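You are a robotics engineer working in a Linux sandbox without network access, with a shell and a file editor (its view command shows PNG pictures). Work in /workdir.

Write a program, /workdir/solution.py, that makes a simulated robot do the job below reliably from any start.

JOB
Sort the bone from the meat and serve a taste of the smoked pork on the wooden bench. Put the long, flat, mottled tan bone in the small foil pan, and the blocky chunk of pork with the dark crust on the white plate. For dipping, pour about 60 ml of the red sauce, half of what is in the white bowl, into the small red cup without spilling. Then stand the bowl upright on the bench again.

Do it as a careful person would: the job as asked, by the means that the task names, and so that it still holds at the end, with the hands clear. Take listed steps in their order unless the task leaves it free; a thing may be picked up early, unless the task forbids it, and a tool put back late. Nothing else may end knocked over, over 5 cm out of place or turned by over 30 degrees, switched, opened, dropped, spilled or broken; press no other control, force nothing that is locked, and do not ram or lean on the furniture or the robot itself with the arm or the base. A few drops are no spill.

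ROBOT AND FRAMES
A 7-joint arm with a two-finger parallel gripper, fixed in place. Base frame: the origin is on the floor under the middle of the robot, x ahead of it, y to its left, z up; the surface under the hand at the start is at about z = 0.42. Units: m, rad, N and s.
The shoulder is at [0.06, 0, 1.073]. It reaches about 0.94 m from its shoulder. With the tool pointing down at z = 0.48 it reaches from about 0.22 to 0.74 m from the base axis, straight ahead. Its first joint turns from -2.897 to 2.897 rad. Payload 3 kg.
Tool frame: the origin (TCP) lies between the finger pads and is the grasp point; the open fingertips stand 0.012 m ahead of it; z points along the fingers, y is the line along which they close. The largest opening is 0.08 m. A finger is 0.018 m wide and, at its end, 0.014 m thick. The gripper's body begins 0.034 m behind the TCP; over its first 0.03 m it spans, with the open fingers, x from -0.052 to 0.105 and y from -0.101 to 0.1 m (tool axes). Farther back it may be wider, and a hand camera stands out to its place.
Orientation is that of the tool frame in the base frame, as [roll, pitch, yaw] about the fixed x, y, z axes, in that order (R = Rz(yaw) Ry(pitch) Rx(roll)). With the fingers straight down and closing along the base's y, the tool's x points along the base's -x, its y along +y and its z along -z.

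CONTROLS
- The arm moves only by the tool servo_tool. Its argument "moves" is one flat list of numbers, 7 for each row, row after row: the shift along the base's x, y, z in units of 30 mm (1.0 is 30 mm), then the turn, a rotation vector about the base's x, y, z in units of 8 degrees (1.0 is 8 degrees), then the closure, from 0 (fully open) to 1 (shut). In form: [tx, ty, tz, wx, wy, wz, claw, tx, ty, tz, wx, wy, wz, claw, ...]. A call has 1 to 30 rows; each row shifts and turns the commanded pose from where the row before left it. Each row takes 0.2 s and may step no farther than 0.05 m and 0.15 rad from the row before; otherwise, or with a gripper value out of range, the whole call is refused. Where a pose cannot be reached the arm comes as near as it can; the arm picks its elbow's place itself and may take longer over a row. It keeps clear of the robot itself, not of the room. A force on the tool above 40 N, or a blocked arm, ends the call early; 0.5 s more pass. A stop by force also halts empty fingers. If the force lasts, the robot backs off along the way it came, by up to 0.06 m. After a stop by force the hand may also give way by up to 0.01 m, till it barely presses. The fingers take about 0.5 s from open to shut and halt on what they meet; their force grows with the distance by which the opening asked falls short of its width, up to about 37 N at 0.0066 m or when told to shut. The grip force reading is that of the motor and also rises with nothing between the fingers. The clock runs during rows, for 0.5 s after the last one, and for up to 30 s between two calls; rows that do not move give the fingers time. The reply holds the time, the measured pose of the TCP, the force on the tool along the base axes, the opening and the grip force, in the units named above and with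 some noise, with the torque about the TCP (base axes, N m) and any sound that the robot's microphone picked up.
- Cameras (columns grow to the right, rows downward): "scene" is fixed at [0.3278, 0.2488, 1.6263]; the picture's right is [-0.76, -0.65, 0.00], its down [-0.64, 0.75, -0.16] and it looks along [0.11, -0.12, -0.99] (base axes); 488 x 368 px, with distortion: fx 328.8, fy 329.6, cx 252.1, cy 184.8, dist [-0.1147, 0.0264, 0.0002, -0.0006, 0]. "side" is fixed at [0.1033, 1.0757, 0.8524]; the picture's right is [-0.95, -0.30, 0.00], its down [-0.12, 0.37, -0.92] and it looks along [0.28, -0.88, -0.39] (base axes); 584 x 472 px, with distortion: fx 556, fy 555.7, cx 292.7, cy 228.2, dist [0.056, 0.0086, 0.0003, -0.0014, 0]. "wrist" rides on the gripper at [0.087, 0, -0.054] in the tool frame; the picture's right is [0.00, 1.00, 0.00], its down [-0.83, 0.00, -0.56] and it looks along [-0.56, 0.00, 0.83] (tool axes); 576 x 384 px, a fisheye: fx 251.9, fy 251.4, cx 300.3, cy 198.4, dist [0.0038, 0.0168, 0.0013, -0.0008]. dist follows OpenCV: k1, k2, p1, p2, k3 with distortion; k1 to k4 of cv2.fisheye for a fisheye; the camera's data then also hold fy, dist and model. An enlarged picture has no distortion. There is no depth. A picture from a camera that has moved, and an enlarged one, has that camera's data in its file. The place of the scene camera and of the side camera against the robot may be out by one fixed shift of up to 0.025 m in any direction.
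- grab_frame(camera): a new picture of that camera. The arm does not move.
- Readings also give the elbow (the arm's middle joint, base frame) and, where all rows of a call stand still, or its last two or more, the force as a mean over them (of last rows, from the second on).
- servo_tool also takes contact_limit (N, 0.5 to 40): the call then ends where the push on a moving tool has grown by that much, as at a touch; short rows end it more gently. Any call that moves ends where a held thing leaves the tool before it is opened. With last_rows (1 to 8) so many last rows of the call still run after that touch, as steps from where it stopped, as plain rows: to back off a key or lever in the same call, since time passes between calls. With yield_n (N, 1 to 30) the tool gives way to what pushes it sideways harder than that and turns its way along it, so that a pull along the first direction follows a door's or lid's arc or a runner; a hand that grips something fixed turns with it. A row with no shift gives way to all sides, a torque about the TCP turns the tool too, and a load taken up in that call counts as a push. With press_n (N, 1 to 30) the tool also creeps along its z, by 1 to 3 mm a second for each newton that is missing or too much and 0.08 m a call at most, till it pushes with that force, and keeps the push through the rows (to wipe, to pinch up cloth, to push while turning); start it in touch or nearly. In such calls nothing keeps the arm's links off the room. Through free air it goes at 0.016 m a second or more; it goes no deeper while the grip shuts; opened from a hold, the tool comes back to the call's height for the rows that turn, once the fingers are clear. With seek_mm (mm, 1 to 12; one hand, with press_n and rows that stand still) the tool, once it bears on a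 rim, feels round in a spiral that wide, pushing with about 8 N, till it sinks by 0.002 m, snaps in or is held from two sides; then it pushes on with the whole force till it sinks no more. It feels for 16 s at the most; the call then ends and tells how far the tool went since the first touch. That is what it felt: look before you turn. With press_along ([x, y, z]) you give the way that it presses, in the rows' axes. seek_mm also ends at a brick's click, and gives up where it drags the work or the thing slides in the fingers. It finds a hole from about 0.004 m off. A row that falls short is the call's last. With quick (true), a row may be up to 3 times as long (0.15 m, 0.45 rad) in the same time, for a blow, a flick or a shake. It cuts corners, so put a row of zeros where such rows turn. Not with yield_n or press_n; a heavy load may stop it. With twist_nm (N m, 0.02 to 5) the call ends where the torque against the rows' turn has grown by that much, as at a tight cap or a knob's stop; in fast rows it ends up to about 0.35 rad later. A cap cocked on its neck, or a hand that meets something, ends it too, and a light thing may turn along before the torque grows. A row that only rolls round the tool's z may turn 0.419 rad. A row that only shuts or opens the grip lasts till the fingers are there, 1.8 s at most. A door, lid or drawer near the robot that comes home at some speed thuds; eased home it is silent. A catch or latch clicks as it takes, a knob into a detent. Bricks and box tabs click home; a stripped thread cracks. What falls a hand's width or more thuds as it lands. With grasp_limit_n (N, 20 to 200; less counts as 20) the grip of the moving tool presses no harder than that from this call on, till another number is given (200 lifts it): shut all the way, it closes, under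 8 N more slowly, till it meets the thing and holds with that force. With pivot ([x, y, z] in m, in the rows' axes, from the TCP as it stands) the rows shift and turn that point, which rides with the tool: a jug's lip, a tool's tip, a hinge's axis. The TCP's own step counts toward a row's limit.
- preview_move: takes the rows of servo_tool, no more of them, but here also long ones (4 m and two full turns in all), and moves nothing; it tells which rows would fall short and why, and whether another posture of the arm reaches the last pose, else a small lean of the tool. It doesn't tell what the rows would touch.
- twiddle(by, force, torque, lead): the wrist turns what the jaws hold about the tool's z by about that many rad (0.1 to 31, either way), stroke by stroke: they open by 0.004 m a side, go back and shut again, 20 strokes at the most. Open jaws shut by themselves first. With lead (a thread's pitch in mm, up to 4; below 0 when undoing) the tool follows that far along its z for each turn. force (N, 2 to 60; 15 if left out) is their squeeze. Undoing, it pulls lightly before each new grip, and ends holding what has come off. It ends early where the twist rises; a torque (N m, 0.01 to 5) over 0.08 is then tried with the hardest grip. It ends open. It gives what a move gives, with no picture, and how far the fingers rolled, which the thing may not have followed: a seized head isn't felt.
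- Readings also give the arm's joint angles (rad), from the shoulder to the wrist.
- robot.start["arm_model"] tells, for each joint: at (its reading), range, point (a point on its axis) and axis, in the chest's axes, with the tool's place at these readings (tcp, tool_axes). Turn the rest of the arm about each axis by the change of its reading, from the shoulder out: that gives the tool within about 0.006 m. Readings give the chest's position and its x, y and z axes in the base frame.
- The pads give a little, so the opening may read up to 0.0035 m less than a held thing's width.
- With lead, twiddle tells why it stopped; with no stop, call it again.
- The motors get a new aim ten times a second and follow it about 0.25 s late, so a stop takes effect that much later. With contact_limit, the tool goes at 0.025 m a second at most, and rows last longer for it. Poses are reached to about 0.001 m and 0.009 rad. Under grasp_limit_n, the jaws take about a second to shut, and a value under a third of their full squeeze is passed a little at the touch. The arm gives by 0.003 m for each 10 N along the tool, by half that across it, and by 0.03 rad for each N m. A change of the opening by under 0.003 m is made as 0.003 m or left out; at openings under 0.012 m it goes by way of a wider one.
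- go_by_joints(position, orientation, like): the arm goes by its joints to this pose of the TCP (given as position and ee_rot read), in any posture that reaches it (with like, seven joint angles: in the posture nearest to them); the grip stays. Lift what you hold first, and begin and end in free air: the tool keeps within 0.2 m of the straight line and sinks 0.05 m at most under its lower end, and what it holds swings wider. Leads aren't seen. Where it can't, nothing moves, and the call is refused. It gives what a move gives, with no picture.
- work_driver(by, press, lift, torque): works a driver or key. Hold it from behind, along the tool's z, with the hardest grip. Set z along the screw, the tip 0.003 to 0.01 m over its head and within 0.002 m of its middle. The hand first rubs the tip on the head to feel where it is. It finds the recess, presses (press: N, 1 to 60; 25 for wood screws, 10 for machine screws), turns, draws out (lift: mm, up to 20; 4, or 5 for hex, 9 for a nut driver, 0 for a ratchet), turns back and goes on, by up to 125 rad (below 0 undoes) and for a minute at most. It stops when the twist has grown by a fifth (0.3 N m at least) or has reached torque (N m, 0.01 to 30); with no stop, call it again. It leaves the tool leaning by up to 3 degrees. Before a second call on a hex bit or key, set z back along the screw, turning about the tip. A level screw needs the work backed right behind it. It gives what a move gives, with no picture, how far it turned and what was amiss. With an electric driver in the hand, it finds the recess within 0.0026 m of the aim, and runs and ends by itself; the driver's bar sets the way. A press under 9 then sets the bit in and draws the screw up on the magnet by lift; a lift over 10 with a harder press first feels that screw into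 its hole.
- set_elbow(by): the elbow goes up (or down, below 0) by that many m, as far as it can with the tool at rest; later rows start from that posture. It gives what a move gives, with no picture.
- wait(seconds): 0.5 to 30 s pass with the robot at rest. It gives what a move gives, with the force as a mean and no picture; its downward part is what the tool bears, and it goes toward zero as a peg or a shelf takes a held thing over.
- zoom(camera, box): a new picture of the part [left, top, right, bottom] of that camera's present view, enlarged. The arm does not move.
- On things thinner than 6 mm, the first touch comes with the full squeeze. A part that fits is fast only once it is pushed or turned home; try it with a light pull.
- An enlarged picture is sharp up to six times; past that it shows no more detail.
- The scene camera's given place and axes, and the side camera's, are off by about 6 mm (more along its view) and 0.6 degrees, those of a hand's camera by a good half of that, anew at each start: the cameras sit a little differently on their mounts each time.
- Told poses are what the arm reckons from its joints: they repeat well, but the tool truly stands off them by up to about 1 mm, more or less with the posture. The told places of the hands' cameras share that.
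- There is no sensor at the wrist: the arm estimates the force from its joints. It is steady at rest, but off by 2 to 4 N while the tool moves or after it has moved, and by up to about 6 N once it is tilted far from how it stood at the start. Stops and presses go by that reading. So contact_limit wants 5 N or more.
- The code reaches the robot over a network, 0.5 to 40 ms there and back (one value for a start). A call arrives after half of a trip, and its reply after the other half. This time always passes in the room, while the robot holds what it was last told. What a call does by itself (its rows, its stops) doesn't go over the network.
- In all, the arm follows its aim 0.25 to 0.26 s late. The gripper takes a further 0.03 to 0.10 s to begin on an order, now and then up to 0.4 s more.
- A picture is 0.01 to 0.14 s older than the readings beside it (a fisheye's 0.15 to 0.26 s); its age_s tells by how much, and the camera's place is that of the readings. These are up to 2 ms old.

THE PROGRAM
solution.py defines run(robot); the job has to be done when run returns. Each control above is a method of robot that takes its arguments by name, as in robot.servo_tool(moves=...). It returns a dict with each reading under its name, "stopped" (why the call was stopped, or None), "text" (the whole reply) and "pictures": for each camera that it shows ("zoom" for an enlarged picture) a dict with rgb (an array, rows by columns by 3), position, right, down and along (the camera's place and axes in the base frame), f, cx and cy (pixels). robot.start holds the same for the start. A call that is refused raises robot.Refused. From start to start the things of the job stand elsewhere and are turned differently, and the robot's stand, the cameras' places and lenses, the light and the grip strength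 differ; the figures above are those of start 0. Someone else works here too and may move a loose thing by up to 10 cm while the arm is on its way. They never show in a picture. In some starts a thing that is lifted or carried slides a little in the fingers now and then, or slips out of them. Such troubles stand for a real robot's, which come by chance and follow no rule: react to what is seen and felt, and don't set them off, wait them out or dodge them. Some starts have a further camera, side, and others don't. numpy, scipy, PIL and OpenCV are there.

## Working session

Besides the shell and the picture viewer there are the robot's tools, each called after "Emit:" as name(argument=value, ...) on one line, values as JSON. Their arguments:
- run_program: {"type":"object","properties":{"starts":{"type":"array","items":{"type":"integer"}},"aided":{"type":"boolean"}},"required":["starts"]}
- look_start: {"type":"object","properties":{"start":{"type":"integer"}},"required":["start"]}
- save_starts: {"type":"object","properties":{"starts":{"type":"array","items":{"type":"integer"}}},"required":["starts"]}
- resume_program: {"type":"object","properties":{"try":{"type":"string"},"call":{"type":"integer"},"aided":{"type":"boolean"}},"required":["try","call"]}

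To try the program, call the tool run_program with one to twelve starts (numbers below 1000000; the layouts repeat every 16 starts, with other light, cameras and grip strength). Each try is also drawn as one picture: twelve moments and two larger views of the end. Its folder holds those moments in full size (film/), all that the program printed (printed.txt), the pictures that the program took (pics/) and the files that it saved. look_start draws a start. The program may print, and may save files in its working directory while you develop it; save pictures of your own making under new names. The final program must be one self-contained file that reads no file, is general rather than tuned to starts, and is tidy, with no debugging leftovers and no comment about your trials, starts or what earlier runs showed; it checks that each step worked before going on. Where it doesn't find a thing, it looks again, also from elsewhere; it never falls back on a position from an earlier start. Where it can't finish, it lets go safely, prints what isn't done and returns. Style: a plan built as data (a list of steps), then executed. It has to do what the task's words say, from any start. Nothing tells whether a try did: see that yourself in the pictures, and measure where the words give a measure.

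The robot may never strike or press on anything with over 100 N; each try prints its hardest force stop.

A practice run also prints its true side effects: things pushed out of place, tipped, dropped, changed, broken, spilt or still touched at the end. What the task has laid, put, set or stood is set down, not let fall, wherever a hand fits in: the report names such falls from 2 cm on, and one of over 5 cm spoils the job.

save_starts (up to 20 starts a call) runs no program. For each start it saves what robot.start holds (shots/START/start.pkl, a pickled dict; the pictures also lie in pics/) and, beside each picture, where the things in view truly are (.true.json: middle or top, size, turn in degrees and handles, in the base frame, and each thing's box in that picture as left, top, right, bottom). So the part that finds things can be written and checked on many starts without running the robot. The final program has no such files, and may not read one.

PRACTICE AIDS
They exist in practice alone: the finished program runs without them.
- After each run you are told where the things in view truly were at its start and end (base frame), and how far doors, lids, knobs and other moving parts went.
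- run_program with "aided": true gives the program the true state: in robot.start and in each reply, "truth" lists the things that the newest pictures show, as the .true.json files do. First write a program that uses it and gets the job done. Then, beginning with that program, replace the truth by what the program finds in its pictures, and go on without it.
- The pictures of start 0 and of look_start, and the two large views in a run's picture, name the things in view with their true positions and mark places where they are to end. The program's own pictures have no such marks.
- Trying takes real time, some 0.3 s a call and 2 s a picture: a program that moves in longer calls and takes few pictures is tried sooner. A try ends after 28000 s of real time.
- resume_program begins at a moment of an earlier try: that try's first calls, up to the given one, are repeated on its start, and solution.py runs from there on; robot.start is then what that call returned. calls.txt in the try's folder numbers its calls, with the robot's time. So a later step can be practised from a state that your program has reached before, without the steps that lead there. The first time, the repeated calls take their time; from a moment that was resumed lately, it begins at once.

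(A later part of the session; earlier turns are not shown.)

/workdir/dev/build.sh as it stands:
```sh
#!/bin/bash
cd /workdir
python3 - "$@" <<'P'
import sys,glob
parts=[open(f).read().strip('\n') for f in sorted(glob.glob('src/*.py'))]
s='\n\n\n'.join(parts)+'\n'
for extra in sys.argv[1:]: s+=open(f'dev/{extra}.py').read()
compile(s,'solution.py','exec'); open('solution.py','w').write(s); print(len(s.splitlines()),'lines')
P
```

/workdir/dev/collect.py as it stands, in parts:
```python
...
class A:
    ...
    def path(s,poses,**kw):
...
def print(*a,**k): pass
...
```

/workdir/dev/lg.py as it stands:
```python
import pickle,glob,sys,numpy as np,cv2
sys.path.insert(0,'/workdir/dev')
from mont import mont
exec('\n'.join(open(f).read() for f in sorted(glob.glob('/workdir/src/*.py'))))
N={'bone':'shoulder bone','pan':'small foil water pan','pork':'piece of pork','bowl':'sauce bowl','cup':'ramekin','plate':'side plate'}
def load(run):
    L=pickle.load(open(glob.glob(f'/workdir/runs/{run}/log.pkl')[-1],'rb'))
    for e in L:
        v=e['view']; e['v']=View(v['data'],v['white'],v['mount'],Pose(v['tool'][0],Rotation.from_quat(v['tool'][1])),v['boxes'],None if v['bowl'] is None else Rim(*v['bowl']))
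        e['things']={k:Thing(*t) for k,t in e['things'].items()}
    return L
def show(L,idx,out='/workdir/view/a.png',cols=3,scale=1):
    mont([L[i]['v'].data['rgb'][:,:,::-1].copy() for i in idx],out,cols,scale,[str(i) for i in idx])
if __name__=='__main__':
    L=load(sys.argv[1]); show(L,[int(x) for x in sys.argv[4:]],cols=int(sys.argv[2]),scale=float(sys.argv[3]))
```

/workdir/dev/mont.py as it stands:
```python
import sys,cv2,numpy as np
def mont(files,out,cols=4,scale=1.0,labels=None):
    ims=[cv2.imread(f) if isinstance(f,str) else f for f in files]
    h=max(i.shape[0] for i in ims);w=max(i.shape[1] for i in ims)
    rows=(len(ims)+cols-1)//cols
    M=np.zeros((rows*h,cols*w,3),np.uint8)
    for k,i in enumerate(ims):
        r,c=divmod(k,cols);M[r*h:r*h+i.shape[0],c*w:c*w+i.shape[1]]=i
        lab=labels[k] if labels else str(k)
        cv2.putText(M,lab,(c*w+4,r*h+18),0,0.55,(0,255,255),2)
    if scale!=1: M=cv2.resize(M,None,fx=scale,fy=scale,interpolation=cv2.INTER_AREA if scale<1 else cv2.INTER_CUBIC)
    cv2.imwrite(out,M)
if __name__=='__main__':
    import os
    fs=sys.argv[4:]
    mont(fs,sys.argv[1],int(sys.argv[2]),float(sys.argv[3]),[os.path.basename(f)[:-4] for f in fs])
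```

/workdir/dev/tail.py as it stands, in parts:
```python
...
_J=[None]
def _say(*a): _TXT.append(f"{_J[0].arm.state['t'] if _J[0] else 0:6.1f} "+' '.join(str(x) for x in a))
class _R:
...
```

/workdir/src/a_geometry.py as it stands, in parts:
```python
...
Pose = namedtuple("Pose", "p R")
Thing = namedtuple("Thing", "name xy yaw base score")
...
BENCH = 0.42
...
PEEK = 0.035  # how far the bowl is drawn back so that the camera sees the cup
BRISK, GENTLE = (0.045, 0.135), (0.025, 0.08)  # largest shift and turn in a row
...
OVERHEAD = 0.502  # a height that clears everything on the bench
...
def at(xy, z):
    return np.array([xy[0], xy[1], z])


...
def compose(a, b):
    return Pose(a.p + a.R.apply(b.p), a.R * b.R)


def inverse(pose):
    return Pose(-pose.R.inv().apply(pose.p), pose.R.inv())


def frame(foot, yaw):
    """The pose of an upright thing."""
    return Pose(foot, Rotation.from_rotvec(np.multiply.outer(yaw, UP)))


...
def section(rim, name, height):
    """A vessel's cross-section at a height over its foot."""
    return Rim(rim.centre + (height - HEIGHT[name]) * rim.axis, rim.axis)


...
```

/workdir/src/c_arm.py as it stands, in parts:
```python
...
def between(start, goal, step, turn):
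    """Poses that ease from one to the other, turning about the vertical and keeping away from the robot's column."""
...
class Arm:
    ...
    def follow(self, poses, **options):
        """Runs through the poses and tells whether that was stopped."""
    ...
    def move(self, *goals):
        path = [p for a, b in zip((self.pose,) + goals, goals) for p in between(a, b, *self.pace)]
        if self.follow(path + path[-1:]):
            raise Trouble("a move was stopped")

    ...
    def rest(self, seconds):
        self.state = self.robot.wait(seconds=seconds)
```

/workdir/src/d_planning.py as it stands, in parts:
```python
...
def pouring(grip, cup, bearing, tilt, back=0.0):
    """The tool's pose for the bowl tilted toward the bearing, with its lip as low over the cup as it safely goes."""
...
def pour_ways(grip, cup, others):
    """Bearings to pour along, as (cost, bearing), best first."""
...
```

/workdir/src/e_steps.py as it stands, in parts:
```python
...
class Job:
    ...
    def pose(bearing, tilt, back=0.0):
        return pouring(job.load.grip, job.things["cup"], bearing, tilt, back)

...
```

```bash
cd /workdir && cat > dev/exp_replay.py <<'E'

def run(robot):
    arm=Arm(robot); arm.claw=1.0; arm.pace=GENTLE
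    grip=Pose(np.array(GP),Rotation.from_quat(GQ))
    def rep(tag):
        o=robot.grab_frame(camera='wrist'); t=[t for t in o['truth'] if t['name']=='sauce bowl']
        if t: print(tag,o['t'],np.round(arm.pose.R.inv().apply(t[0]['centre']-arm.pose.p)*1e3),t[0]['tilt'],arm.gap,arm.state['finger_force'])
    rep('start')
    cup=Thing('cup',np.array([.351,-.358]),0,BENCH,1)
    peek=pouring(grip,cup,B,np.radians(25.2),PEEK); over=compose(frame(at(compose(peek,grip).p,OVERHEAD-.005),B),inverse(grip))
    arm.move(over); rep('over')
    arm.move(peek); rep('peek')
    arm.rest(2); rep('rest')
E
python3 - <<'E'
import sys;sys.path.insert(0,'/workdir/dev')
from lg import *
L=load('009_start36'); e=L[55]; v=e['v']; rim=v.bowl; tool=v.tool
lip=rim.centre-tool.p; lip-=(lip@rim.axis)*rim.axis; lip/=np.linalg.norm(lip)
R=Rotation.from_matrix(np.stack([lip,np.cross(rim.axis,lip),rim.axis],1)); grip=compose(inverse(tool),Pose(section(rim,'bowl',0).centre,R))
th=e['things']; cup=th['cup']; oth=[t for k,t in th.items() if k not in('cup','bowl')]
b=pour_ways(grip,cup,oth)[0][1]
open('/workdir/dev/exp_replay.py','a').write(f"GP={grip.p.tolist()};GQ={grip.R.as_quat().tolist()};B={float(b)}\n")
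E
dev/build.sh exp_replay
```

```text
1193 lines
```

Emit:
resume_program(try="009_start36", call=140, aided=true)

```text
start 36: the program crashed; ended at 216 s after 1 calls; force stops 2, the hardest at 40 N; side effects: spilled 13 ml or g; sauce bowl is still touched; something was spilt; picture: runs/010_start36/film.png
truly, at the start (base frame, m): shoulder bone middle [0.609, -0.038, 0.426], turned 41.0 degrees; small foil water pan middle [0.721, -0.17, 0.445], turned -135.0 degrees; piece of pork middle [0.545, -0.289, 0.447], turned -82.0 degrees; side plate middle [0.161, -0.519, 0.43], turned -63.0 degrees; sauce bowl middle [0.436, -0.175, 0.451], turned 55.0 degrees; ramekin middle [0.352, -0.358, 0.443], turned 47.0 degrees; right deck bench top [0.311, -0.452, 0.42], turned -135.0 degrees; meat claw middle [0.79, 0.083, 0.431], turned -135.0 degrees
truly, at the end (base frame, m): shoulder bone middle [0.624, -0.022, 0.426], turned 28.0 degrees; small foil water pan middle [0.721, -0.17, 0.445], turned -135.0 degrees; piece of pork middle [0.161, -0.519, 0.453], turned -169.0 degrees; side plate middle [0.161, -0.519, 0.43], turned -63.0 degrees; sauce bowl middle [0.435, -0.18, 0.519], turned 52.0 degrees; ramekin middle [0.352, -0.358, 0.443], turned 47.0 degrees; right deck bench top [0.311, -0.452, 0.42], turned -135.0 degrees; meat claw middle [0.79, 0.083, 0.431], turned -135.0 degrees
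Traceback (most recent call last):
  File "solution.py", line 1187, in run
    rep('start')
    ~~~^^^^^^^^^
  File "solution.py", line 1186, in rep
    if t: print(tag,o['t'],np.round(arm.pose.R.inv().apply(t[0]['centre']-arm.pose.p)*1e3),t[0]['tilt'],arm.gap,arm.state['finger_force'])
                    ~^^^^^
KeyError: 't'
```

```bash
cd /workdir && python3 - <<'E'
s=open('dev/exp_replay.py').read()
s=s.replace("o['t']","arm.state['t']")
i=s.index("    cup=Thing"); j=s.index("GP=")
s=s[:i]+'''    foot=compose(arm.pose,grip).p; lip=compose(arm.pose,grip).R.apply([1.,0,0]); b=np.arctan2(lip[1],lip[0])
    for z in np.arange(.445,.5,.008):
        goal=compose(frame(at(foot,z),b),inverse(grip))
        arm.follow(between(arm.pose,goal,.003,.02)); rep(f'z{z:.3f}')
    arm.rest(2); rep('rest')
'''+s[j:]
open('dev/exp_replay.py','w').write(s)
E
dev/build.sh exp_replay
```

```text
1193 lines
```

Emit:
resume_program(try="009_start36", call=138, aided=true)

```text
start 36: the program ran to its end; ended at 227 s after 17 calls; force stops 2, the hardest at 40 N; side effects: sauce bowl is still touched; picture: runs/011_start36/film.png
truly, at the start (base frame, m): shoulder bone middle [0.609, -0.038, 0.426], turned 41.0 degrees; small foil water pan middle [0.721, -0.17, 0.445], turned -135.0 degrees; piece of pork middle [0.545, -0.289, 0.447], turned -82.0 degrees; side plate middle [0.161, -0.519, 0.43], turned -63.0 degrees; sauce bowl middle [0.436, -0.175, 0.451], turned 55.0 degrees; ramekin middle [0.352, -0.358, 0.443], turned 47.0 degrees; right deck bench top [0.311, -0.452, 0.42], turned -135.0 degrees; meat claw middle [0.79, 0.083, 0.431], turned -135.0 degrees
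truly, at the end (base frame, m): shoulder bone middle [0.624, -0.022, 0.426], turned 28.0 degrees; small foil water pan middle [0.721, -0.17, 0.445], turned -135.0 degrees; piece of pork middle [0.161, -0.519, 0.453], turned -169.0 degrees; side plate middle [0.161, -0.519, 0.43], turned -63.0 degrees; sauce bowl middle [0.437, -0.17, 0.513], turned 53.0 degrees; ramekin middle [0.352, -0.358, 0.443], turned 47.0 degrees; right deck bench top [0.311, -0.452, 0.42], turned -135.0 degrees; meat claw middle [0.79, 0.083, 0.431], turned -135.0 degrees
start 214.1 [  3. -58.  35.] 5 0.0037 32.9
z0.445 216.0 [  3. -58.  35.] 1 0.0037 32.9
z0.453 217.4 [  3. -59.  34.] 1 0.0037 32.8
z0.461 218.9 [  2. -58.  35.] 1 0.0037 32.5
z0.469 220.3 [  1. -58.  44.] 1 0.004 33.3
z0.477 221.8 [  2. -58.  44.] 1 0.0037 33.4
z0.485 223.4 [  2. -58.  44.] 1 0.0037 32.8
z0.493 224.7 [  1. -58.  44.] 1 0.0037 33.3
rest 227.3 [  1. -58.  44.] 1 0.0037 33.1
```

```bash
cd /workdir && python3 - <<'E'
s=open('dev/exp_replay.py').read()
i=s.index("    for z in np.arange"); j=s.index("    arm.rest(2)")
s=s[:i]+'''    arm.pace=PACE; arm.move(compose(frame(at(foot,.497),b),inverse(grip))); rep('up')
'''+s[j:]+"PACE=(0.0125,0.04)\n"
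open('dev/exp_replay.py','w').write(s)
E
dev/build.sh exp_replay; awk '/== pick_up \(.pork/{p=1} /== take_bowl/{p=0} p' runs/009_start35/log.txt | cut -c1-220 | head -40
```

```text
1192 lines
 145.1 == pick_up ('pork',)
   #91 t147.7 n10 p[0.632, 0.0176, 0.6094] e[-3.141, 0.005, -3.11] F[0.7, 0.5, 0.2] gap0.0 31.0  []
 147.7 see[37] pork r0.12 [0.63  0.022] 48 s0.29 z0.609 err 1/-3
   #93 t150.5 n8 p[0.5127, -0.0793, 0.6108] e[-3.138, 0.0, 2.965] F[0.7, 0.4, -0.7] gap0.0 31.1  []
 150.5 see[38] cup r0.12 [ 0.508 -0.08 ] 0 s0.93 z0.611 err 0
   #96 t152.8 n8 p[0.6296, 0.0221, 0.5134] e[3.138, -0.002, 2.41] F[-0.5, -0.4, 0.5] gap0.0 30.7  []
 152.8 see[39] pork r0.12 [0.63  0.024] 48 s0.41 z0.513 err 3/-3
 152.8 see[40] pork r0.03 [0.629 0.024] 46 s0.43 z0.513 err 3/-5
   #99 t155.5 n2 p[0.6295, 0.0221, 0.5133] e[3.138, -0.002, 2.41] F[-0.4, -0.4, 0.5] gap0.0796 0.0  []
   #100 t159.4 n17 p[0.6295, 0.0219, 0.4503] e[3.138, -0.002, 2.41] F[1.3, 0.0, 0.5] gap0.0796 0.0  []
 159.4 see[41] pork r0.05 [0.63  0.025] 48 s0.55 z0.450 err 4/-3
   #102 t162.3 n6 p[0.6295, 0.0218, 0.4506] e[3.14, 0.0, 2.41] F[1.0, 0.3, 0.7] gap0.0513 42.5  []
   #103 t163.8 n4 p[0.6293, 0.0214, 0.5323] e[3.142, 0.004, 2.41] F[1.7, 0.0, 0.5] gap0.0 30.2 stopped in row 4: the held thing left the tool; the commanded pose is now the measured one []
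 163.8 TROUBLE a move was stopped
 164.8 == pick_up ('pork',)
   #105 t167.5 n11 p[0.6302, 0.0247, 0.61] e[-3.14, 0.005, -3.098] F[0.5, 0.4, 0.1] gap0.0 30.1  []
 167.5 see[42] pork r0.12 [0.621 0.022] 48 s0.25 z0.610 err 0/-2
   #107 t170.3 n8 p[0.5073, -0.0795, 0.6105] e[3.138, 0.0, 2.969] F[0.9, 0.1, -0.4] gap0.0 29.5  []
 170.3 see[43] cup r0.12 [ 0.507 -0.08 ] 0 s0.93 z0.611 err 1
   #110 t172.6 n8 p[0.6215, 0.022, 0.5142] e[-3.137, -0.002, 2.402] F[0.4, 0.6, 0.1] gap0.0 29.9  []
 172.6 see[44] pork r0.12 [0.62  0.026] 44 s0.41 z0.514 err 4/-6
   #113 t174.3 n2 p[0.62, 0.0253, 0.5143] e[3.136, 0.002, 2.342] F[0.6, -1.2, 0.5] gap0.0 30.2  []
 174.3 see[45] pork r0.12 [0.62  0.025] 46 s0.46 z0.514 err 3/-4
 174.3 see[46] pork r0.03 [0.62  0.026] 44 s0.47 z0.514 err 4/-6
   #116 t177.0 n2 p[0.6199, 0.0252, 0.5142] e[3.136, 0.002, 2.344] F[0.7, -1.1, 0.6] gap0.0798 0.0  []
   #117 t181.1 n18 p[0.6198, 0.0253, 0.4491] e[-3.137, -0.002, 2.335] F[0.4, -0.5, -0.3] gap0.0798 0.0  []
 181.1 see[47] pork r0.05 [0.619 0.026] 48 s0.53 z0.449 err 4/-2
   #119 t184.2 n6 p[0.62, 0.0254, 0.4492] e[-3.137, -0.002, 2.335] F[0.5, 0.0, -0.4] gap0.052 43.3  []
   #120 t185.5 n4 p[0.6199, 0.0257, 0.531] e[-3.137, -0.002, 2.335] F[1.4, -0.9, -1.4] gap0.052 42.7  []
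 185.5 == put_down ('pork',)
   #122 t189.0 n15 p[0.5743, -0.3857, 0.5305] e[3.14, -0.003, 2.497] F[1.0, 1.5, -1.2] gap0.0512 42.5  []
 189.0 see[48] plate r0.12 [ 0.573 -0.381] 0 s0.68 z0.530 err 0
   #125 t190.1 n2 p[0.5729, -0.3816, 0.5317] e[-3.131, 0.0, 2.506] F[0.1, 0.1, -1.6] gap0.0512 43.0  []
 190.1 see[49] plate r0.12 [ 0.572 -0.381] 0 s0.71 z0.532 err 1
 190.1 see[50] plate r0.03 [ 0.573 -0.381] 0 s0.70 z0.532 err 0
   #129 t195.1 n21 p[0.5732, -0.3817, 0.456] e[-3.14, 0.002, 2.497] F[-0.4, 0.9, -1.8] gap0.0512 43.1  []
   #130 t197.9 n7 p[0.5735, -0.3814, 0.4562] e[3.141, -0.004, 2.498] F[0.6, -0.2, 0.1] gap0.0661 0.1  []
   #131 t199.2 n4 p[0.5739, -0.3817, 0.5219] e[3.141, -0.004, 2.498] F[0.6, 0.1, -0.6] gap0.0661 0.1  []
 199.2 == lies_in_dish ('pork',)
   #132 t200.7 n5 p[0.5731, -0.3809, 0.61] e[3.142, 0.002, 2.506] F[-0.8, -1.4, 1.0] gap0.0661 0.0  []
```

Emit:
resume_program(try="009_start36", call=138, aided=true)

```text
start 36: the program ran to its end; ended at 219 s after 5 calls; force stops 0; side effects: spilled 3 ml or g; sauce bowl is still touched; something was spilt; picture: runs/012_start36/film.png
truly, at the start (base frame, m): shoulder bone middle [0.609, -0.038, 0.426], turned 41.0 degrees; small foil water pan middle [0.721, -0.17, 0.445], turned -135.0 degrees; piece of pork middle [0.545, -0.289, 0.447], turned -82.0 degrees; side plate middle [0.161, -0.519, 0.43], turned -63.0 degrees; sauce bowl middle [0.436, -0.175, 0.451], turned 55.0 degrees; ramekin middle [0.352, -0.358, 0.443], turned 47.0 degrees; right deck bench top [0.311, -0.452, 0.42], turned -135.0 degrees; meat claw middle [0.79, 0.083, 0.431], turned -135.0 degrees
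truly, at the end (base frame, m): shoulder bone middle [0.624, -0.022, 0.426], turned 28.0 degrees; small foil water pan middle [0.721, -0.17, 0.445], turned -135.0 degrees; piece of pork middle [0.161, -0.519, 0.453], turned -169.0 degrees; side plate middle [0.161, -0.519, 0.43], turned -63.0 degrees; sauce bowl middle [0.432, -0.171, 0.507], turned 53.0 degrees; ramekin middle [0.352, -0.358, 0.443], turned 47.0 degrees; right deck bench top [0.311, -0.452, 0.42], turned -135.0 degrees; meat claw middle [0.79, 0.083, 0.431], turned -135.0 degrees
start 214.1 [  3. -58.  35.] 5 0.0037 32.9
up 216.2 [  5. -57.  54.] 1 0.0037 32.9
rest 218.8 [  5. -57.  54.] 1 0.0037 32.8
```

```bash
cd /workdir && ls && ls dev runs && cat src/a_geometry.py src/b_vision.py
```

```text
dev
pics
runs
shots
solution.py
src
start0
view
dev:
base.py
build.sh
cam.py
collect.py
data.py
ev1.py
ev2.py
ev3.py
ev4.py
exp_pour.py
exp_replay.py
grips.py
lev.py
lg.py
mont.py
tail.py
unw.py

runs:
002_start0
003_start0
004_start0
005_start16
005_start17
005_start18
005_start19
005_start20
005_start21
005_start22
005_start23
006_start24
006_start25
006_start26
006_start27
006_start28
006_start29
006_start30
006_start31
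007_start0
008_start18
008_start19
009_start32
009_start33
009_start34
009_start35
009_start36
009_start37
010_start36
011_start36
012_start36
"""Puts the bone in the foil pan and the pork on the plate, then pours a measure of sauce into the cup.

The job is the list PLAN at the end of the file. Things are found with the wrist camera by matching
their shapes and colours in pictures laid flat on the bench. Units are m, rad and ml.
"""
from collections import namedtuple
from itertools import product

import cv2
import numpy as np
from scipy.spatial.transform import Rotation

Pose = namedtuple("Pose", "p R")
Thing = namedtuple("Thing", "name xy yaw base score")
Rim = namedtuple("Rim", "centre axis")
Load = namedtuple("Load", "name grip home gap")  # grip: its pose in the tool frame; home: where it was taken from

UP = np.array([0.0, 0.0, 1.0])
BENCH = 0.42
SHOULDER = np.array([0.06, 0.0, 1.073])
OPEN = 0.08
SHUT = 0.0015  # below this opening the fingers are empty
PINCH = 0.04  # the opening with which the fingers straddle the bowl's wall
RELEASE = 0.014  # how much wider the fingers go to let go in a dish
PEEK = 0.035  # how far the bowl is drawn back so that the camera sees the cup
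BRISK, GENTLE = (0.045, 0.135), (0.025, 0.08)  # largest shift and turn in a row
FINGERTIP = 0.012
OVERHEAD = 0.502  # a height that clears everything on the bench

DISH = {"bone": "pan", "pork": "plate"}
MEASURE = 60.0
TRIES = 5
TILT_STEP, DRAIN = np.radians(3), 4.0  # the bowl is tilted step by step, then drains for so many seconds
# The score from which a sighting counts.
SURE = {"pan": 0.18, "plate": 0.2, "bowl": 0.25, "cup": 0.4, "bone": 0.35, "pork": 0.16}
# Places to search the bench from: azimuth in degrees, distance from the shoulder's axis, height.
SWEEPS = [[(-35, 0.38, 0.72), (0, 0.38, 0.72), (35, 0.38, 0.72)],
          [(55, 0.5, 0.7), (20, 0.55, 0.7), (-20, 0.55, 0.7), (-55, 0.5, 0.7)],
          [(-65, 0.33, 0.78), (-20, 0.33, 0.78), (20, 0.33, 0.78), (65, 0.33, 0.78)]]

RADIUS = {"bowl": 0.075, "cup": 0.045, "plate": 0.1}
HEIGHT = {"bowl": 0.061, "cup": 0.046, "plate": 0.02, "pan": 0.05, "pork": 0.054, "bone": 0.014}
# Height of a dish's surface against the signed distance from its outline.
HOLLOW = {"pan": ([-0.034, -0.011, 0.0], [0.002, 0.05, 0.05]),
          "plate": ([-0.04, -0.02, 0.0], [0.009, 0.013, 0.02])}
# Radius against height over the foot.
INSIDE = {"bowl": ([0.0085, 0.0095, 0.011, 0.0132, 0.0164, 0.021, 0.0246, 0.033, 0.042, 0.061],
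                   [0.0, 0.028, 0.036, 0.044, 0.051, 0.0565, 0.0593, 0.0645, 0.068, 0.0722]),
          "cup": ([0.0078, 0.046], [0.0382, 0.039])}
BRIM = {"bowl": 0.045, "cup": 0.0335}  # the highest sauce level to look for; over it the cup has a ledge
BOWL_OUTSIDE = ([0.0, 0.007, 0.0105, 0.016, 0.023, 0.032, 0.042, 0.052, 0.061],
                [0.034, 0.034, 0.045, 0.055, 0.062, 0.0668, 0.070, 0.0725, 0.075])
BOWL_FLARE = np.radians(14)
PLAY = np.array([[0.0012, 0.0004, 0.0012], [0.016, 0.03, 0.008]])  # how the pinched bowl shifts and turns, in tool axes
CUP_LINING = 0.0432  # the radius at which the white of the cup's rim meets its red


class Trouble(Exception):
    """A step did not work out."""


# ---------------------------------------------------------------- geometry

def ramp(x, low, high):
    return np.clip((x - low) / (high - low), 0.0, 1.0)


def wrap(angle, period=2 * np.pi):
    return (angle + period / 2) % period - period / 2


def toward(angle):
    """Level unit vector(s) with the given bearing."""
    return np.stack([np.cos(angle), np.sin(angle), np.zeros_like(angle)], -1)


def at(xy, z):
    return np.array([xy[0], xy[1], z])


def azimuth(p):
    return np.arctan2(p[..., 1] - SHOULDER[1], p[..., 0] - SHOULDER[0])


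def extent(p):
    return np.hypot(p[..., 0] - SHOULDER[0], p[..., 1] - SHOULDER[1])


def polar(angle, radius, z):
    return at(SHOULDER + radius * toward(angle), z)


def pointing_down(heading):
    """Fingers down, with the wrist camera looking along the heading."""
    return Rotation.from_rotvec(np.multiply.outer(heading, UP)) * Rotation.from_euler("y", np.pi)


def tipped(bearing, angle):
    """The turn that tips an upright axis toward the bearing."""
    return Rotation.from_rotvec(np.asarray(angle)[..., None] * np.cross(UP, toward(bearing)))


def heading_of(pose):
    across = pose.R.apply([0.0, 1.0, 0.0])
    return azimuth(pose.p) + wrap(np.arctan2(-across[..., 0], across[..., 1]) - azimuth(pose.p))


def raised(pose, z):
    return Pose(at(pose.p, z), pose.R)


def backed(pose, distance):
    return Pose(pose.p - distance * pose.R.apply(UP), pose.R)


def compose(a, b):
    return Pose(a.p + a.R.apply(b.p), a.R * b.R)


def inverse(pose):
    return Pose(-pose.R.inv().apply(pose.p), pose.R.inv())


def frame(foot, yaw):
    """The pose of an upright thing."""
    return Pose(foot, Rotation.from_rotvec(np.multiply.outer(yaw, UP)))


def carried(pose, points):
    """Points of a frame at each of its poses."""
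    return pose.p[..., None, :] + points @ pose.R.inv().as_matrix()


def circle(rim, radius, angles):
    first = np.cross([0.0, 1.0, 0.0], rim.axis)
    first /= np.linalg.norm(first)
    spokes = np.cos(angles)[:, None] * first + np.sin(angles)[:, None] * np.cross(rim.axis, first)
    return rim.centre + np.multiply.outer(radius, spokes)


def rim_of(thing):
    return Rim(at(thing.xy, thing.base + HEIGHT[thing.name]), UP)


def section(rim, name, height):
    """A vessel's cross-section at a height over its foot."""
    return Rim(rim.centre + (height - HEIGHT[name]) * rim.axis, rim.axis)


def outline(name, x, y, yaw):
    """Signed distance from a thing's outline seen from above. The bone's yaw points to its wide end."""
    if name in RADIUS:
        return np.hypot(x, y) - RADIUS[name]
    u, v = x * np.cos(yaw) + y * np.sin(yaw), y * np.cos(yaw) - x * np.sin(yaw)
    length, width, corner = {"pan": (0.11, 0.08, 0.035), "pork": (0.025, 0.025, 0.004),
                             "bone": (0.067, bone_width(u) / 2, 0.009)}[name]
    du, dv = np.abs(u) - length + corner, np.abs(v) - width + corner
    return np.hypot(np.maximum(du, 0), np.maximum(dv, 0)) + np.minimum(np.maximum(du, dv), 0) - corner


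def bone_width(along):
    return np.interp(along, [-0.067, 0.05], [0.020, 0.048])


def distance_from(thing, points):
    return outline(thing.name, points[..., 0] - thing.xy[0], points[..., 1] - thing.xy[1], thing.yaw)


def surface(things, points, margin):
    """Height of the highest thing within the margin of each point."""
    top = np.full(points.shape[:-1], BENCH)
    for thing in things:
        d = distance_from(thing, points)
        height = np.interp(d + margin, *HOLLOW[thing.name]) if thing.name in HOLLOW else HEIGHT[thing.name]
        top = np.maximum(top, np.where(d < margin, thing.base + height, BENCH))
    return top


def sauce_up_to(name, level):
    """What an upright vessel holds up to a height over its foot."""
    z = np.linspace(INSIDE[name][0][0], max(level, INSIDE[name][0][0]), 100)
    return float(np.mean(np.pi * np.interp(z, *INSIDE[name]) ** 2) * (z[-1] - z[0]) * 1e6)


def bowl_keeps(tilt):
    """What the bowl can hold at a tilt."""
    heights, radii = INSIDE["bowl"]
    z = np.linspace(heights[0], heights[-1], 200)[1:]
    r = np.interp(z, heights, radii)
    chord = np.clip((radii[-1] - (heights[-1] - z) / np.tan(max(tilt, 1e-3))) / r, -1, 1)
    return float(np.mean(r * r * (np.arccos(chord) - chord * np.sqrt(1 - chord ** 2))) * (heights[-1] - heights[0]) * 1e6)


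def tilt_keeping(ml):
    tilts = np.radians(np.arange(72.0, 5.0, -1.0))
    return float(np.interp(ml, [bowl_keeps(t) for t in tilts], tilts))


def hand_boxes(opening):
    """The hand as boxes (low corner, high corner) in the tool frame."""
    half = opening / 2
    boxes = [([-0.022, -0.101, -0.1], [0.022, 0.101, -0.034])]
    for low, high in (([-0.009, half, -0.014], [0.009, half + 0.014, 0.012]),
                      ([-0.011, half, -0.034], [0.011, half + 0.026, -0.012])):
        boxes += [(low, high), ([low[0], -high[1], low[2]], [high[0], -low[1], high[2]])]
    return np.array(boxes)


# ---------------------------------------------------------------- pictures

def log_colour(rgb):
    """Red over green, green over blue and brightness, as logarithms."""
    logs = np.log(rgb.astype(np.float32) + 6)
    return np.stack([logs[..., 0] - logs[..., 1], logs[..., 1] - logs[..., 2], logs.mean(-1)], -1)


def bench_colour(pictures):
    """The colour of the sunlit wood that fills most of the pictures."""
    pixels = np.concatenate([cv2.blur(p["rgb"], (3, 3))[:len(p["rgb"]) * 2 // 3:2, ::2].reshape(-1, 3) for p in pictures])
    colours = log_colour(pixels[pixels.sum(1) > 90])
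    light = np.percentile(colours[:, 2], 70)
    return np.append(np.median(colours[np.abs(colours[:, 2] - light) < 0.2, :2], 0), light).astype(np.float32)


class Camera:
    """Projects points. The mount is a correction of the camera's told place, in its own axes."""

    def __init__(self, picture, mount=np.zeros(3)):
        self.data = picture
        self.axes = np.stack([picture["right"], picture["down"], picture["along"]], 1)
        self.position = picture["position"] + self.axes @ mount

    def project(self, points):
        """Columns, rows, and whether each point falls in the picture."""
        x, y, z = np.moveaxis((points - self.position) @ self.axes, -1, 0)
        off_axis = np.arctan2(np.hypot(x, y), z)
        model, k = self.data.get("model"), self.data.get("dist")
        if model == "fisheye":
            t = off_axis ** 2
            scale = off_axis * (1 + t * (k[0] + t * (k[1] + t * (k[2] + t * k[3])))) / (np.hypot(x, y) + 1e-9)
            a, b, ahead = x * scale, y * scale, off_axis < 1.1
        else:
            a, b, ahead = x / np.maximum(z, 1e-3), y / np.maximum(z, 1e-3), off_axis < (0.85 if model else 1.12)
            if model:
                r = a * a + b * b
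                gain = 1 + r * (k[0] + r * (k[1] + r * k[4]))
                a, b = (a * gain + 2 * k[2] * a * b + k[3] * (r + 2 * a * a),
                        b * gain + 2 * k[3] * a * b + k[2] * (r + 2 * b * b))
        column = self.data["cx"] + self.data["f"] * a
        row = self.data["cy"] + self.data.get("fy", self.data["f"]) * b
        rows, columns = self.data["rgb"].shape[:2]
        return column, row, ahead & (column > 1) & (row > 1) & (column < columns - 2) & (row < rows - 2)


class View(Camera):
    """A picture whose colours are measured against the bench's, without the parts that the hand and its load hide."""

    def __init__(self, picture, white, mount=np.zeros(3), tool=None, boxes=(), bowl=None):
        super().__init__(picture, mount)
        self.white, self.tool, self.boxes, self.bowl = white, tool, boxes, bowl

    def through(self, points, rim, radius):
        """Whether the lines of sight to the points pass through a disc."""
        rays = points - self.position
        share = (rim.centre - self.position) @ rim.axis / (rays @ rim.axis + 1e-12)
        miss = np.linalg.norm(self.position + share[..., None] * rays - rim.centre, axis=-1)
        return (share > 0) & (share < 1) & (miss < radius)

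    def clear(self, points):
        """Whether the lines of sight to the points miss the boxes of the tool frame and a held bowl."""
        free = np.ones(points.shape[:-1], bool)
        if self.tool is not None:
            eye = self.tool.R.inv().apply(self.position - self.tool.p)
            inverse = 1 / ((points - self.position) @ self.tool.R.as_matrix() + 1e-12)
            for low, high in self.boxes:
                one, other = (low - 0.002 - eye) * inverse, (high + 0.002 - eye) * inverse
                enter, leave = np.minimum(one, other).max(-1), np.maximum(one, other).min(-1)
                free &= (enter > leave) | (enter > 1) | (leave < 0)
        if self.bowl is not None:
            for height, radius in zip(*BOWL_OUTSIDE):
                free &= ~self.through(points, section(self.bowl, "bowl", height), radius + 0.002)
        return free

    def sample(self, points, blur=0.7):
        """Colours at a two-dimensional array of points, and whether each is seen."""
        column, row, inside = self.project(points)
        smooth = cv2.GaussianBlur(self.data["rgb"].astype(np.float32), (0, 0), blur)
        colour = log_colour(cv2.remap(smooth, column.astype(np.float32), row.astype(np.float32), cv2.INTER_LINEAR))
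        colour -= self.white
        colour[..., :2] -= 0.04 * np.clip(colour[..., 2:], -1, 0)  # shade is bluer than sunlight
        return colour, inside & self.clear(points)

    def pixels(self, length, point):
        return self.data["f"] * length / np.linalg.norm(point - self.position)


def evidence(colour, kind):
    """How well each colour fits a kind of surface, from 0 to 1."""
    a, b, light = np.moveaxis(colour, -1, 0)
    if kind == "red":
        return ramp(a - 1.3 * b, 0.14, 0.28) * ramp(a, 0.05, 0.12)
    if kind == "tan":
        return ramp(a + b, 0.05, 0.15) * ramp(a - b, 0.11, 0.06)
    if kind == "meat":
        return ramp(a + b, 0.16, 0.3) * ramp(b, 0.02, 0.07) * ramp(a - b, -0.015, 0.025) * ramp(a, 0.6, 0.45)
    if kind == "pork":
        return np.maximum(evidence(colour, "meat"), ramp(light, -0.55, -0.95) * (0.5 + 0.5 * ramp(a - b, 0.04, 0.08)))
    return ramp(a + b, -0.08, -0.2) * ramp(light, -0.9, -0.5)  # foil, which mirrors the sky


class Layer:
    """A view laid flat on a level plane."""

    def __init__(self, view, xs, ys, z):
        self.step = xs[1] - xs[0]
        points = np.stack(np.broadcast_arrays(xs[:, None], ys[None, :], z), -1)
        blur = np.clip(0.5 * view.pixels(self.step, points[len(xs) // 2, len(ys) // 2]), 0.7, 4.0)
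        self.colour, seen = view.sample(points, blur)
        self.bearing = np.arctan2(view.position[1] - points[..., 1], view.position[0] - points[..., 0])
        self.seen = cv2.erode(seen.astype(np.uint8), np.ones((3, 3), np.uint8)).astype(np.float32)
        dx, dy = np.gradient(self.colour * np.float32([1.5, 1.5, 1.0]), axis=(0, 1))
        strength = (dx * dx + dy * dy).sum(-1) + 0.04 ** 2
        self.edges = (dx * dx - dy * dy).sum(-1) / strength, 2 * (dx * dy).sum(-1) / strength

    def total(self, image, kernel):
        return cv2.filter2D((image * self.seen).astype(np.float32), -1, kernel.astype(np.float32),
                            borderType=cv2.BORDER_CONSTANT)

    def band(self, d, low, high):
        return ramp(d, low - self.step / 2, low + self.step / 2) * ramp(d, high + self.step / 2, high - self.step / 2)

    def cover(self, kernel):
        return self.total(1.0, kernel) / kernel.sum()

    def mean(self, image, d, low, high):
        """The image's mean between two distances from an outline, for each place of the outline."""
        kernel = self.band(d, low, high)
        return self.total(image, kernel) / (kernel.sum() * np.maximum(self.cover(kernel), 0.3))

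    def facing(self, image, d, low, high):
        """Like the mean, but the side of the outline that faces the camera counts for it and the far side against."""
        kernel = self.band(d, low, high)
        nx, ny = np.array(np.gradient(d, self.step)) * kernel / kernel.sum()
        return self.total(image * np.cos(self.bearing), nx) + self.total(image * np.sin(self.bearing), ny)

    def edge(self, d, inset):
        """How well the picture's edges follow an outline, and the part of the outline that is seen."""
        kernel = np.exp(-0.5 * ((d + inset) / max(0.6 * self.step, 0.0011)) ** 2)
        nx, ny = np.gradient(d, self.step)
        agree = self.total(self.edges[0], kernel * (nx * nx - ny * ny)) + self.total(self.edges[1], kernel * 2 * nx * ny)
        cover = self.cover(kernel)
        return np.maximum(agree, 0) / (kernel.sum() * np.maximum(cover, 0.4)), cover


def match(name, view, xs, ys, yaws, base):
    """The thing's fit at each yaw and place, from 0 to 1, and how much of it the view would show there."""
    top = Layer(view, xs, ys, base + HEIGHT[name] - {"pork": 0.006, "bone": 0.005}.get(name, 0.0))
    size = {"pan": 0.14, "plate": 0.115, "bowl": 0.08, "bone": 0.09}.get(name, 0.058)
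    grid = np.arange(-int(size / top.step), int(size / top.step) + 1) * top.step
    light = top.colour[..., 2]
    kind = evidence(top.colour, {"bone": "tan", "pan": "foil", "pork": "pork"}.get(name, "red"))
    if name == "pork":
        foot = Layer(view, xs, ys, base + 0.002)
        kind = np.minimum(kind, evidence(foot.colour, "pork"))
        top_meat, foot_meat = evidence(top.colour, "meat"), evidence(foot.colour, "meat")
    fits, covers = [], []
    for yaw in yaws:
        d = outline(name, grid[:, None], grid[None, :], yaw)
        edge, cover = top.edge(d, {"bowl": 0.001, "cup": 0.002}.get(name, 0.0))
        if name == "bowl":
            fit = edge * ramp(top.mean(kind, d, -1, -0.012), 0.04, 0.2)
        elif name == "cup":
            near_wall = top.mean(kind, d, -0.003, 0.006) + top.facing(kind, d, -0.003, 0.006)
            far_lining = top.mean(kind, d, -0.01, -0.005) - top.facing(kind, d, -0.01, -0.005)
            fit = edge * ramp(near_wall - far_lining, 0.0, 0.2)
        elif name == "plate":
            fit = edge * ramp(top.mean(light, d, -0.014, -0.003) - top.mean(light, d, 0.003, 0.014), 0.08, 0.3)
        elif name == "pan":
            fit = edge * ramp(top.mean(kind, d, -0.01, 0.0) - top.mean(kind, d, 0.003, 0.012), 0.05, 0.4)
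        elif name == "bone":
            fit = (top.mean(kind, d, -1, 0.0) - top.mean(kind, d, 0.002, 0.016)) * (0.8 + 0.2 * edge)
        else:
            body = top.mean(kind, d, -1, 0.0) - 0.7 * top.mean(kind, d, 0.002, 0.014)
            faces = (foot.facing(foot_meat, d, -0.007, 0.0) - foot.facing(foot_meat, d, 0.0, 0.007)
                     + top.facing(top_meat, d, 0.0, 0.007) - top.facing(top_meat, d, -0.007, 0.0))
            fit = np.maximum(body, 0) * (0.2 + 1.57 * np.maximum(faces, 0)) * (0.8 + 0.4 * edge) * ramp(foot.mean(foot_meat, d, -1, 0.0), 0.02, 0.1)
        fits.append(fit)
        covers.append(cover)
    return np.array(fits), np.array(covers)


def search(name, views, centre, reach, step, yaws, base):
    """The best place of a thing within the reach (along x and y) of the centre."""
    rim = {"pan": 0.14, "plate": 0.115}.get(name, 0.09)
    pad = int(rim / step)
    xs, ys = (centre[k] + step * np.arange(-int(reach[k] / step) - pad, int(reach[k] / step) + pad + 1) for k in (0, 1))
    total, weights = 0.0, 0.0
    for view in views:
        fit, cover = match(name, view, xs, ys, yaws, base)
        aside = np.hypot(xs[:, None] - view.position[0], ys[None, :] - view.position[1]) / (view.position[2] - base)
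        weight = ramp(cover, 0.15, 0.4) * (0.3 + 0.7 * cover) * ramp(aside, 3.0, 1.2)
        total, weights = total + weight * fit, weights + weight
    score = (total / np.maximum(weights, 0.55))[:, pad:-pad, pad:-pad]
    k, i, j = np.unravel_index(np.argmax(score), score.shape)
    return Thing(name, np.array([xs[pad + i], ys[pad + j]]), float(yaws[k]), base, float(score[k, i, j]))


def locate(name, views, centre, reach, base=BENCH):
    """A coarse search and then a fine one."""
    period, count = {"bone": (2 * np.pi, 36), "pan": (np.pi, 30), "pork": (np.pi / 2, 9)}.get(name, (0.0, 1))
    rough = search(name, views, centre, reach, 0.003 if name == "cup" else 0.004, np.arange(count) * period / count, base)
    yaws = rough.yaw + np.linspace(-1, 1, 11 if period else 1) * period / count
    if name == "bone":
        yaws = np.concatenate([yaws, yaws + np.pi])
    step = 0.001 if len(views) == 1 else 0.002
    return search(name, views, rough.xy, (0.008, 0.008), step, yaws, base)


def rim_edges(name, rim, eye, angles):
    """The edges that show on a vessel's rim, as (points at each angle, whether each shows from the eye)."""
    everywhere = np.ones(len(angles), bool)
    if name == "cup":
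        return [(circle(rim, CUP_LINING, angles), everywhere)]
    heights = np.linspace(0.009, HEIGHT["bowl"], 80)
    radii = np.polyval(np.polyfit(*np.array(BOWL_OUTSIDE)[:, 2:], 4), heights)
    wall = np.array([circle(section(rim, name, z), r, angles) for z, r in zip(heights, radii)])
    normals = circle(rim, 1.0, angles) - rim.centre - np.gradient(radii, heights)[:, None, None] * rim.axis
    facing = ((normals * (eye - wall)).sum(-1) > 0).sum(0)
    belly = wall[-np.maximum(facing, 1), np.arange(len(angles))]
    return [(wall[-1], everywhere), (circle(rim, INSIDE[name][1][-1], angles), facing > 0), (belly, facing > 25)]


def fit_rim(view, name, rim, shift, turn=0.0, pivot=None):
    """How well a vessel's rim can follow the picture's edges, from 0 to 1, and the pose at which it does.

    The search spreads by the shift along the pivot's axes and by the turn about them, and narrows from round to round.
    """
    pivot = pivot or frame(rim.centre, 0.0)
    curves, shown = map(np.array, zip(*rim_edges(name, rim, view.position, np.linspace(0, 2 * np.pi, 120))))
    column, row, inside = view.project(curves)
    seen = shown & inside & view.clear(curves)
    if seen[0].mean() < 0.15:
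        return 0.0, rim
    outward = np.arctan2(np.gradient(column, axis=1), -np.gradient(row, axis=1))[seen][:, None]
    points = carried(inverse(pivot), curves[seen])
    random = np.random.default_rng(0)
    mean, spread = np.zeros(6), np.diag(np.append(np.broadcast_to(shift, 3), np.broadcast_to(turn, 3)) ** 2 + 1e-14)
    for blur in (0.0016, 0.0008, 0.0004):
        sigma = max(view.pixels(blur, rim.centre), 0.8)
        slopes = np.gradient(cv2.GaussianBlur(log_colour(view.data["rgb"]) * np.float32(sigma), (0, 0), sigma), axis=(0, 1))
        for _ in range(6):
            trials = random.multivariate_normal(mean, spread, 600)
            column, row, _ = view.project(carried(compose(pivot, Pose(trials[:, :3], Rotation.from_rotvec(trials[:, 3:]))), points))
            dy, dx = (cv2.remap(s, column.astype(np.float32), row.astype(np.float32), cv2.INTER_LINEAR) for s in slopes)
            across, along = dx * np.cos(outward) + dy * np.sin(outward), dy * np.cos(outward) - dx * np.sin(outward)
            contrast = across[..., 0] if name == "cup" else np.linalg.norm(across, axis=-1) - 2 * np.linalg.norm(along, axis=-1)
            contrast = np.maximum(contrast, 0)
            fits = (contrast / (contrast + 0.02)).mean(1)
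            best = np.argsort(-fits)[:30]
            spread = 0.3 * spread + 0.7 * (trials[best] - mean).T @ (trials[best] - mean) / len(best)
            mean = trials[best].mean(0)
    moved = compose(compose(pivot, Pose(mean[:3], Rotation.from_rotvec(mean[3:]))), inverse(pivot))
    return float(fits.max()), Rim(moved.p + moved.R.apply(rim.centre), moved.R.apply(rim.axis))


def sauce_in(view, name, rim):
    """The ml in an upright vessel, from the height at which its wall gives way to the sauce; None if that isn't seen."""
    heights, radii = INSIDE[name]
    levels = np.arange(heights[0] - 0.002, BRIM[name] + 0.002, 0.0002)
    angles = np.linspace(0, 2 * np.pi, 240)
    wall = np.array([circle(section(rim, name, z), np.interp(z, heights, radii), angles) for z in levels])
    colour, seen = view.sample(wall, max(view.pixels(0.0003, rim.centre), 0.7))
    seen &= view.through(wall, rim, radii[-1] - 0.001)
    pale = cv2.blur(colour[..., 2] - 2 * (colour[..., 0] - colour[..., 1]), (1, 7))
    rise, seen = np.clip(pale[10:] - pale[:-10], -0.6, 0.6), seen[10:] & seen[:-10]
    step = cv2.blur((rise * seen).sum(1) / np.maximum(seen.sum(1), 40), (1, 5)).ravel()
    return sauce_up_to(name, levels[5 + np.argmax(step)]) if step.max() > 0.15 else None
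```

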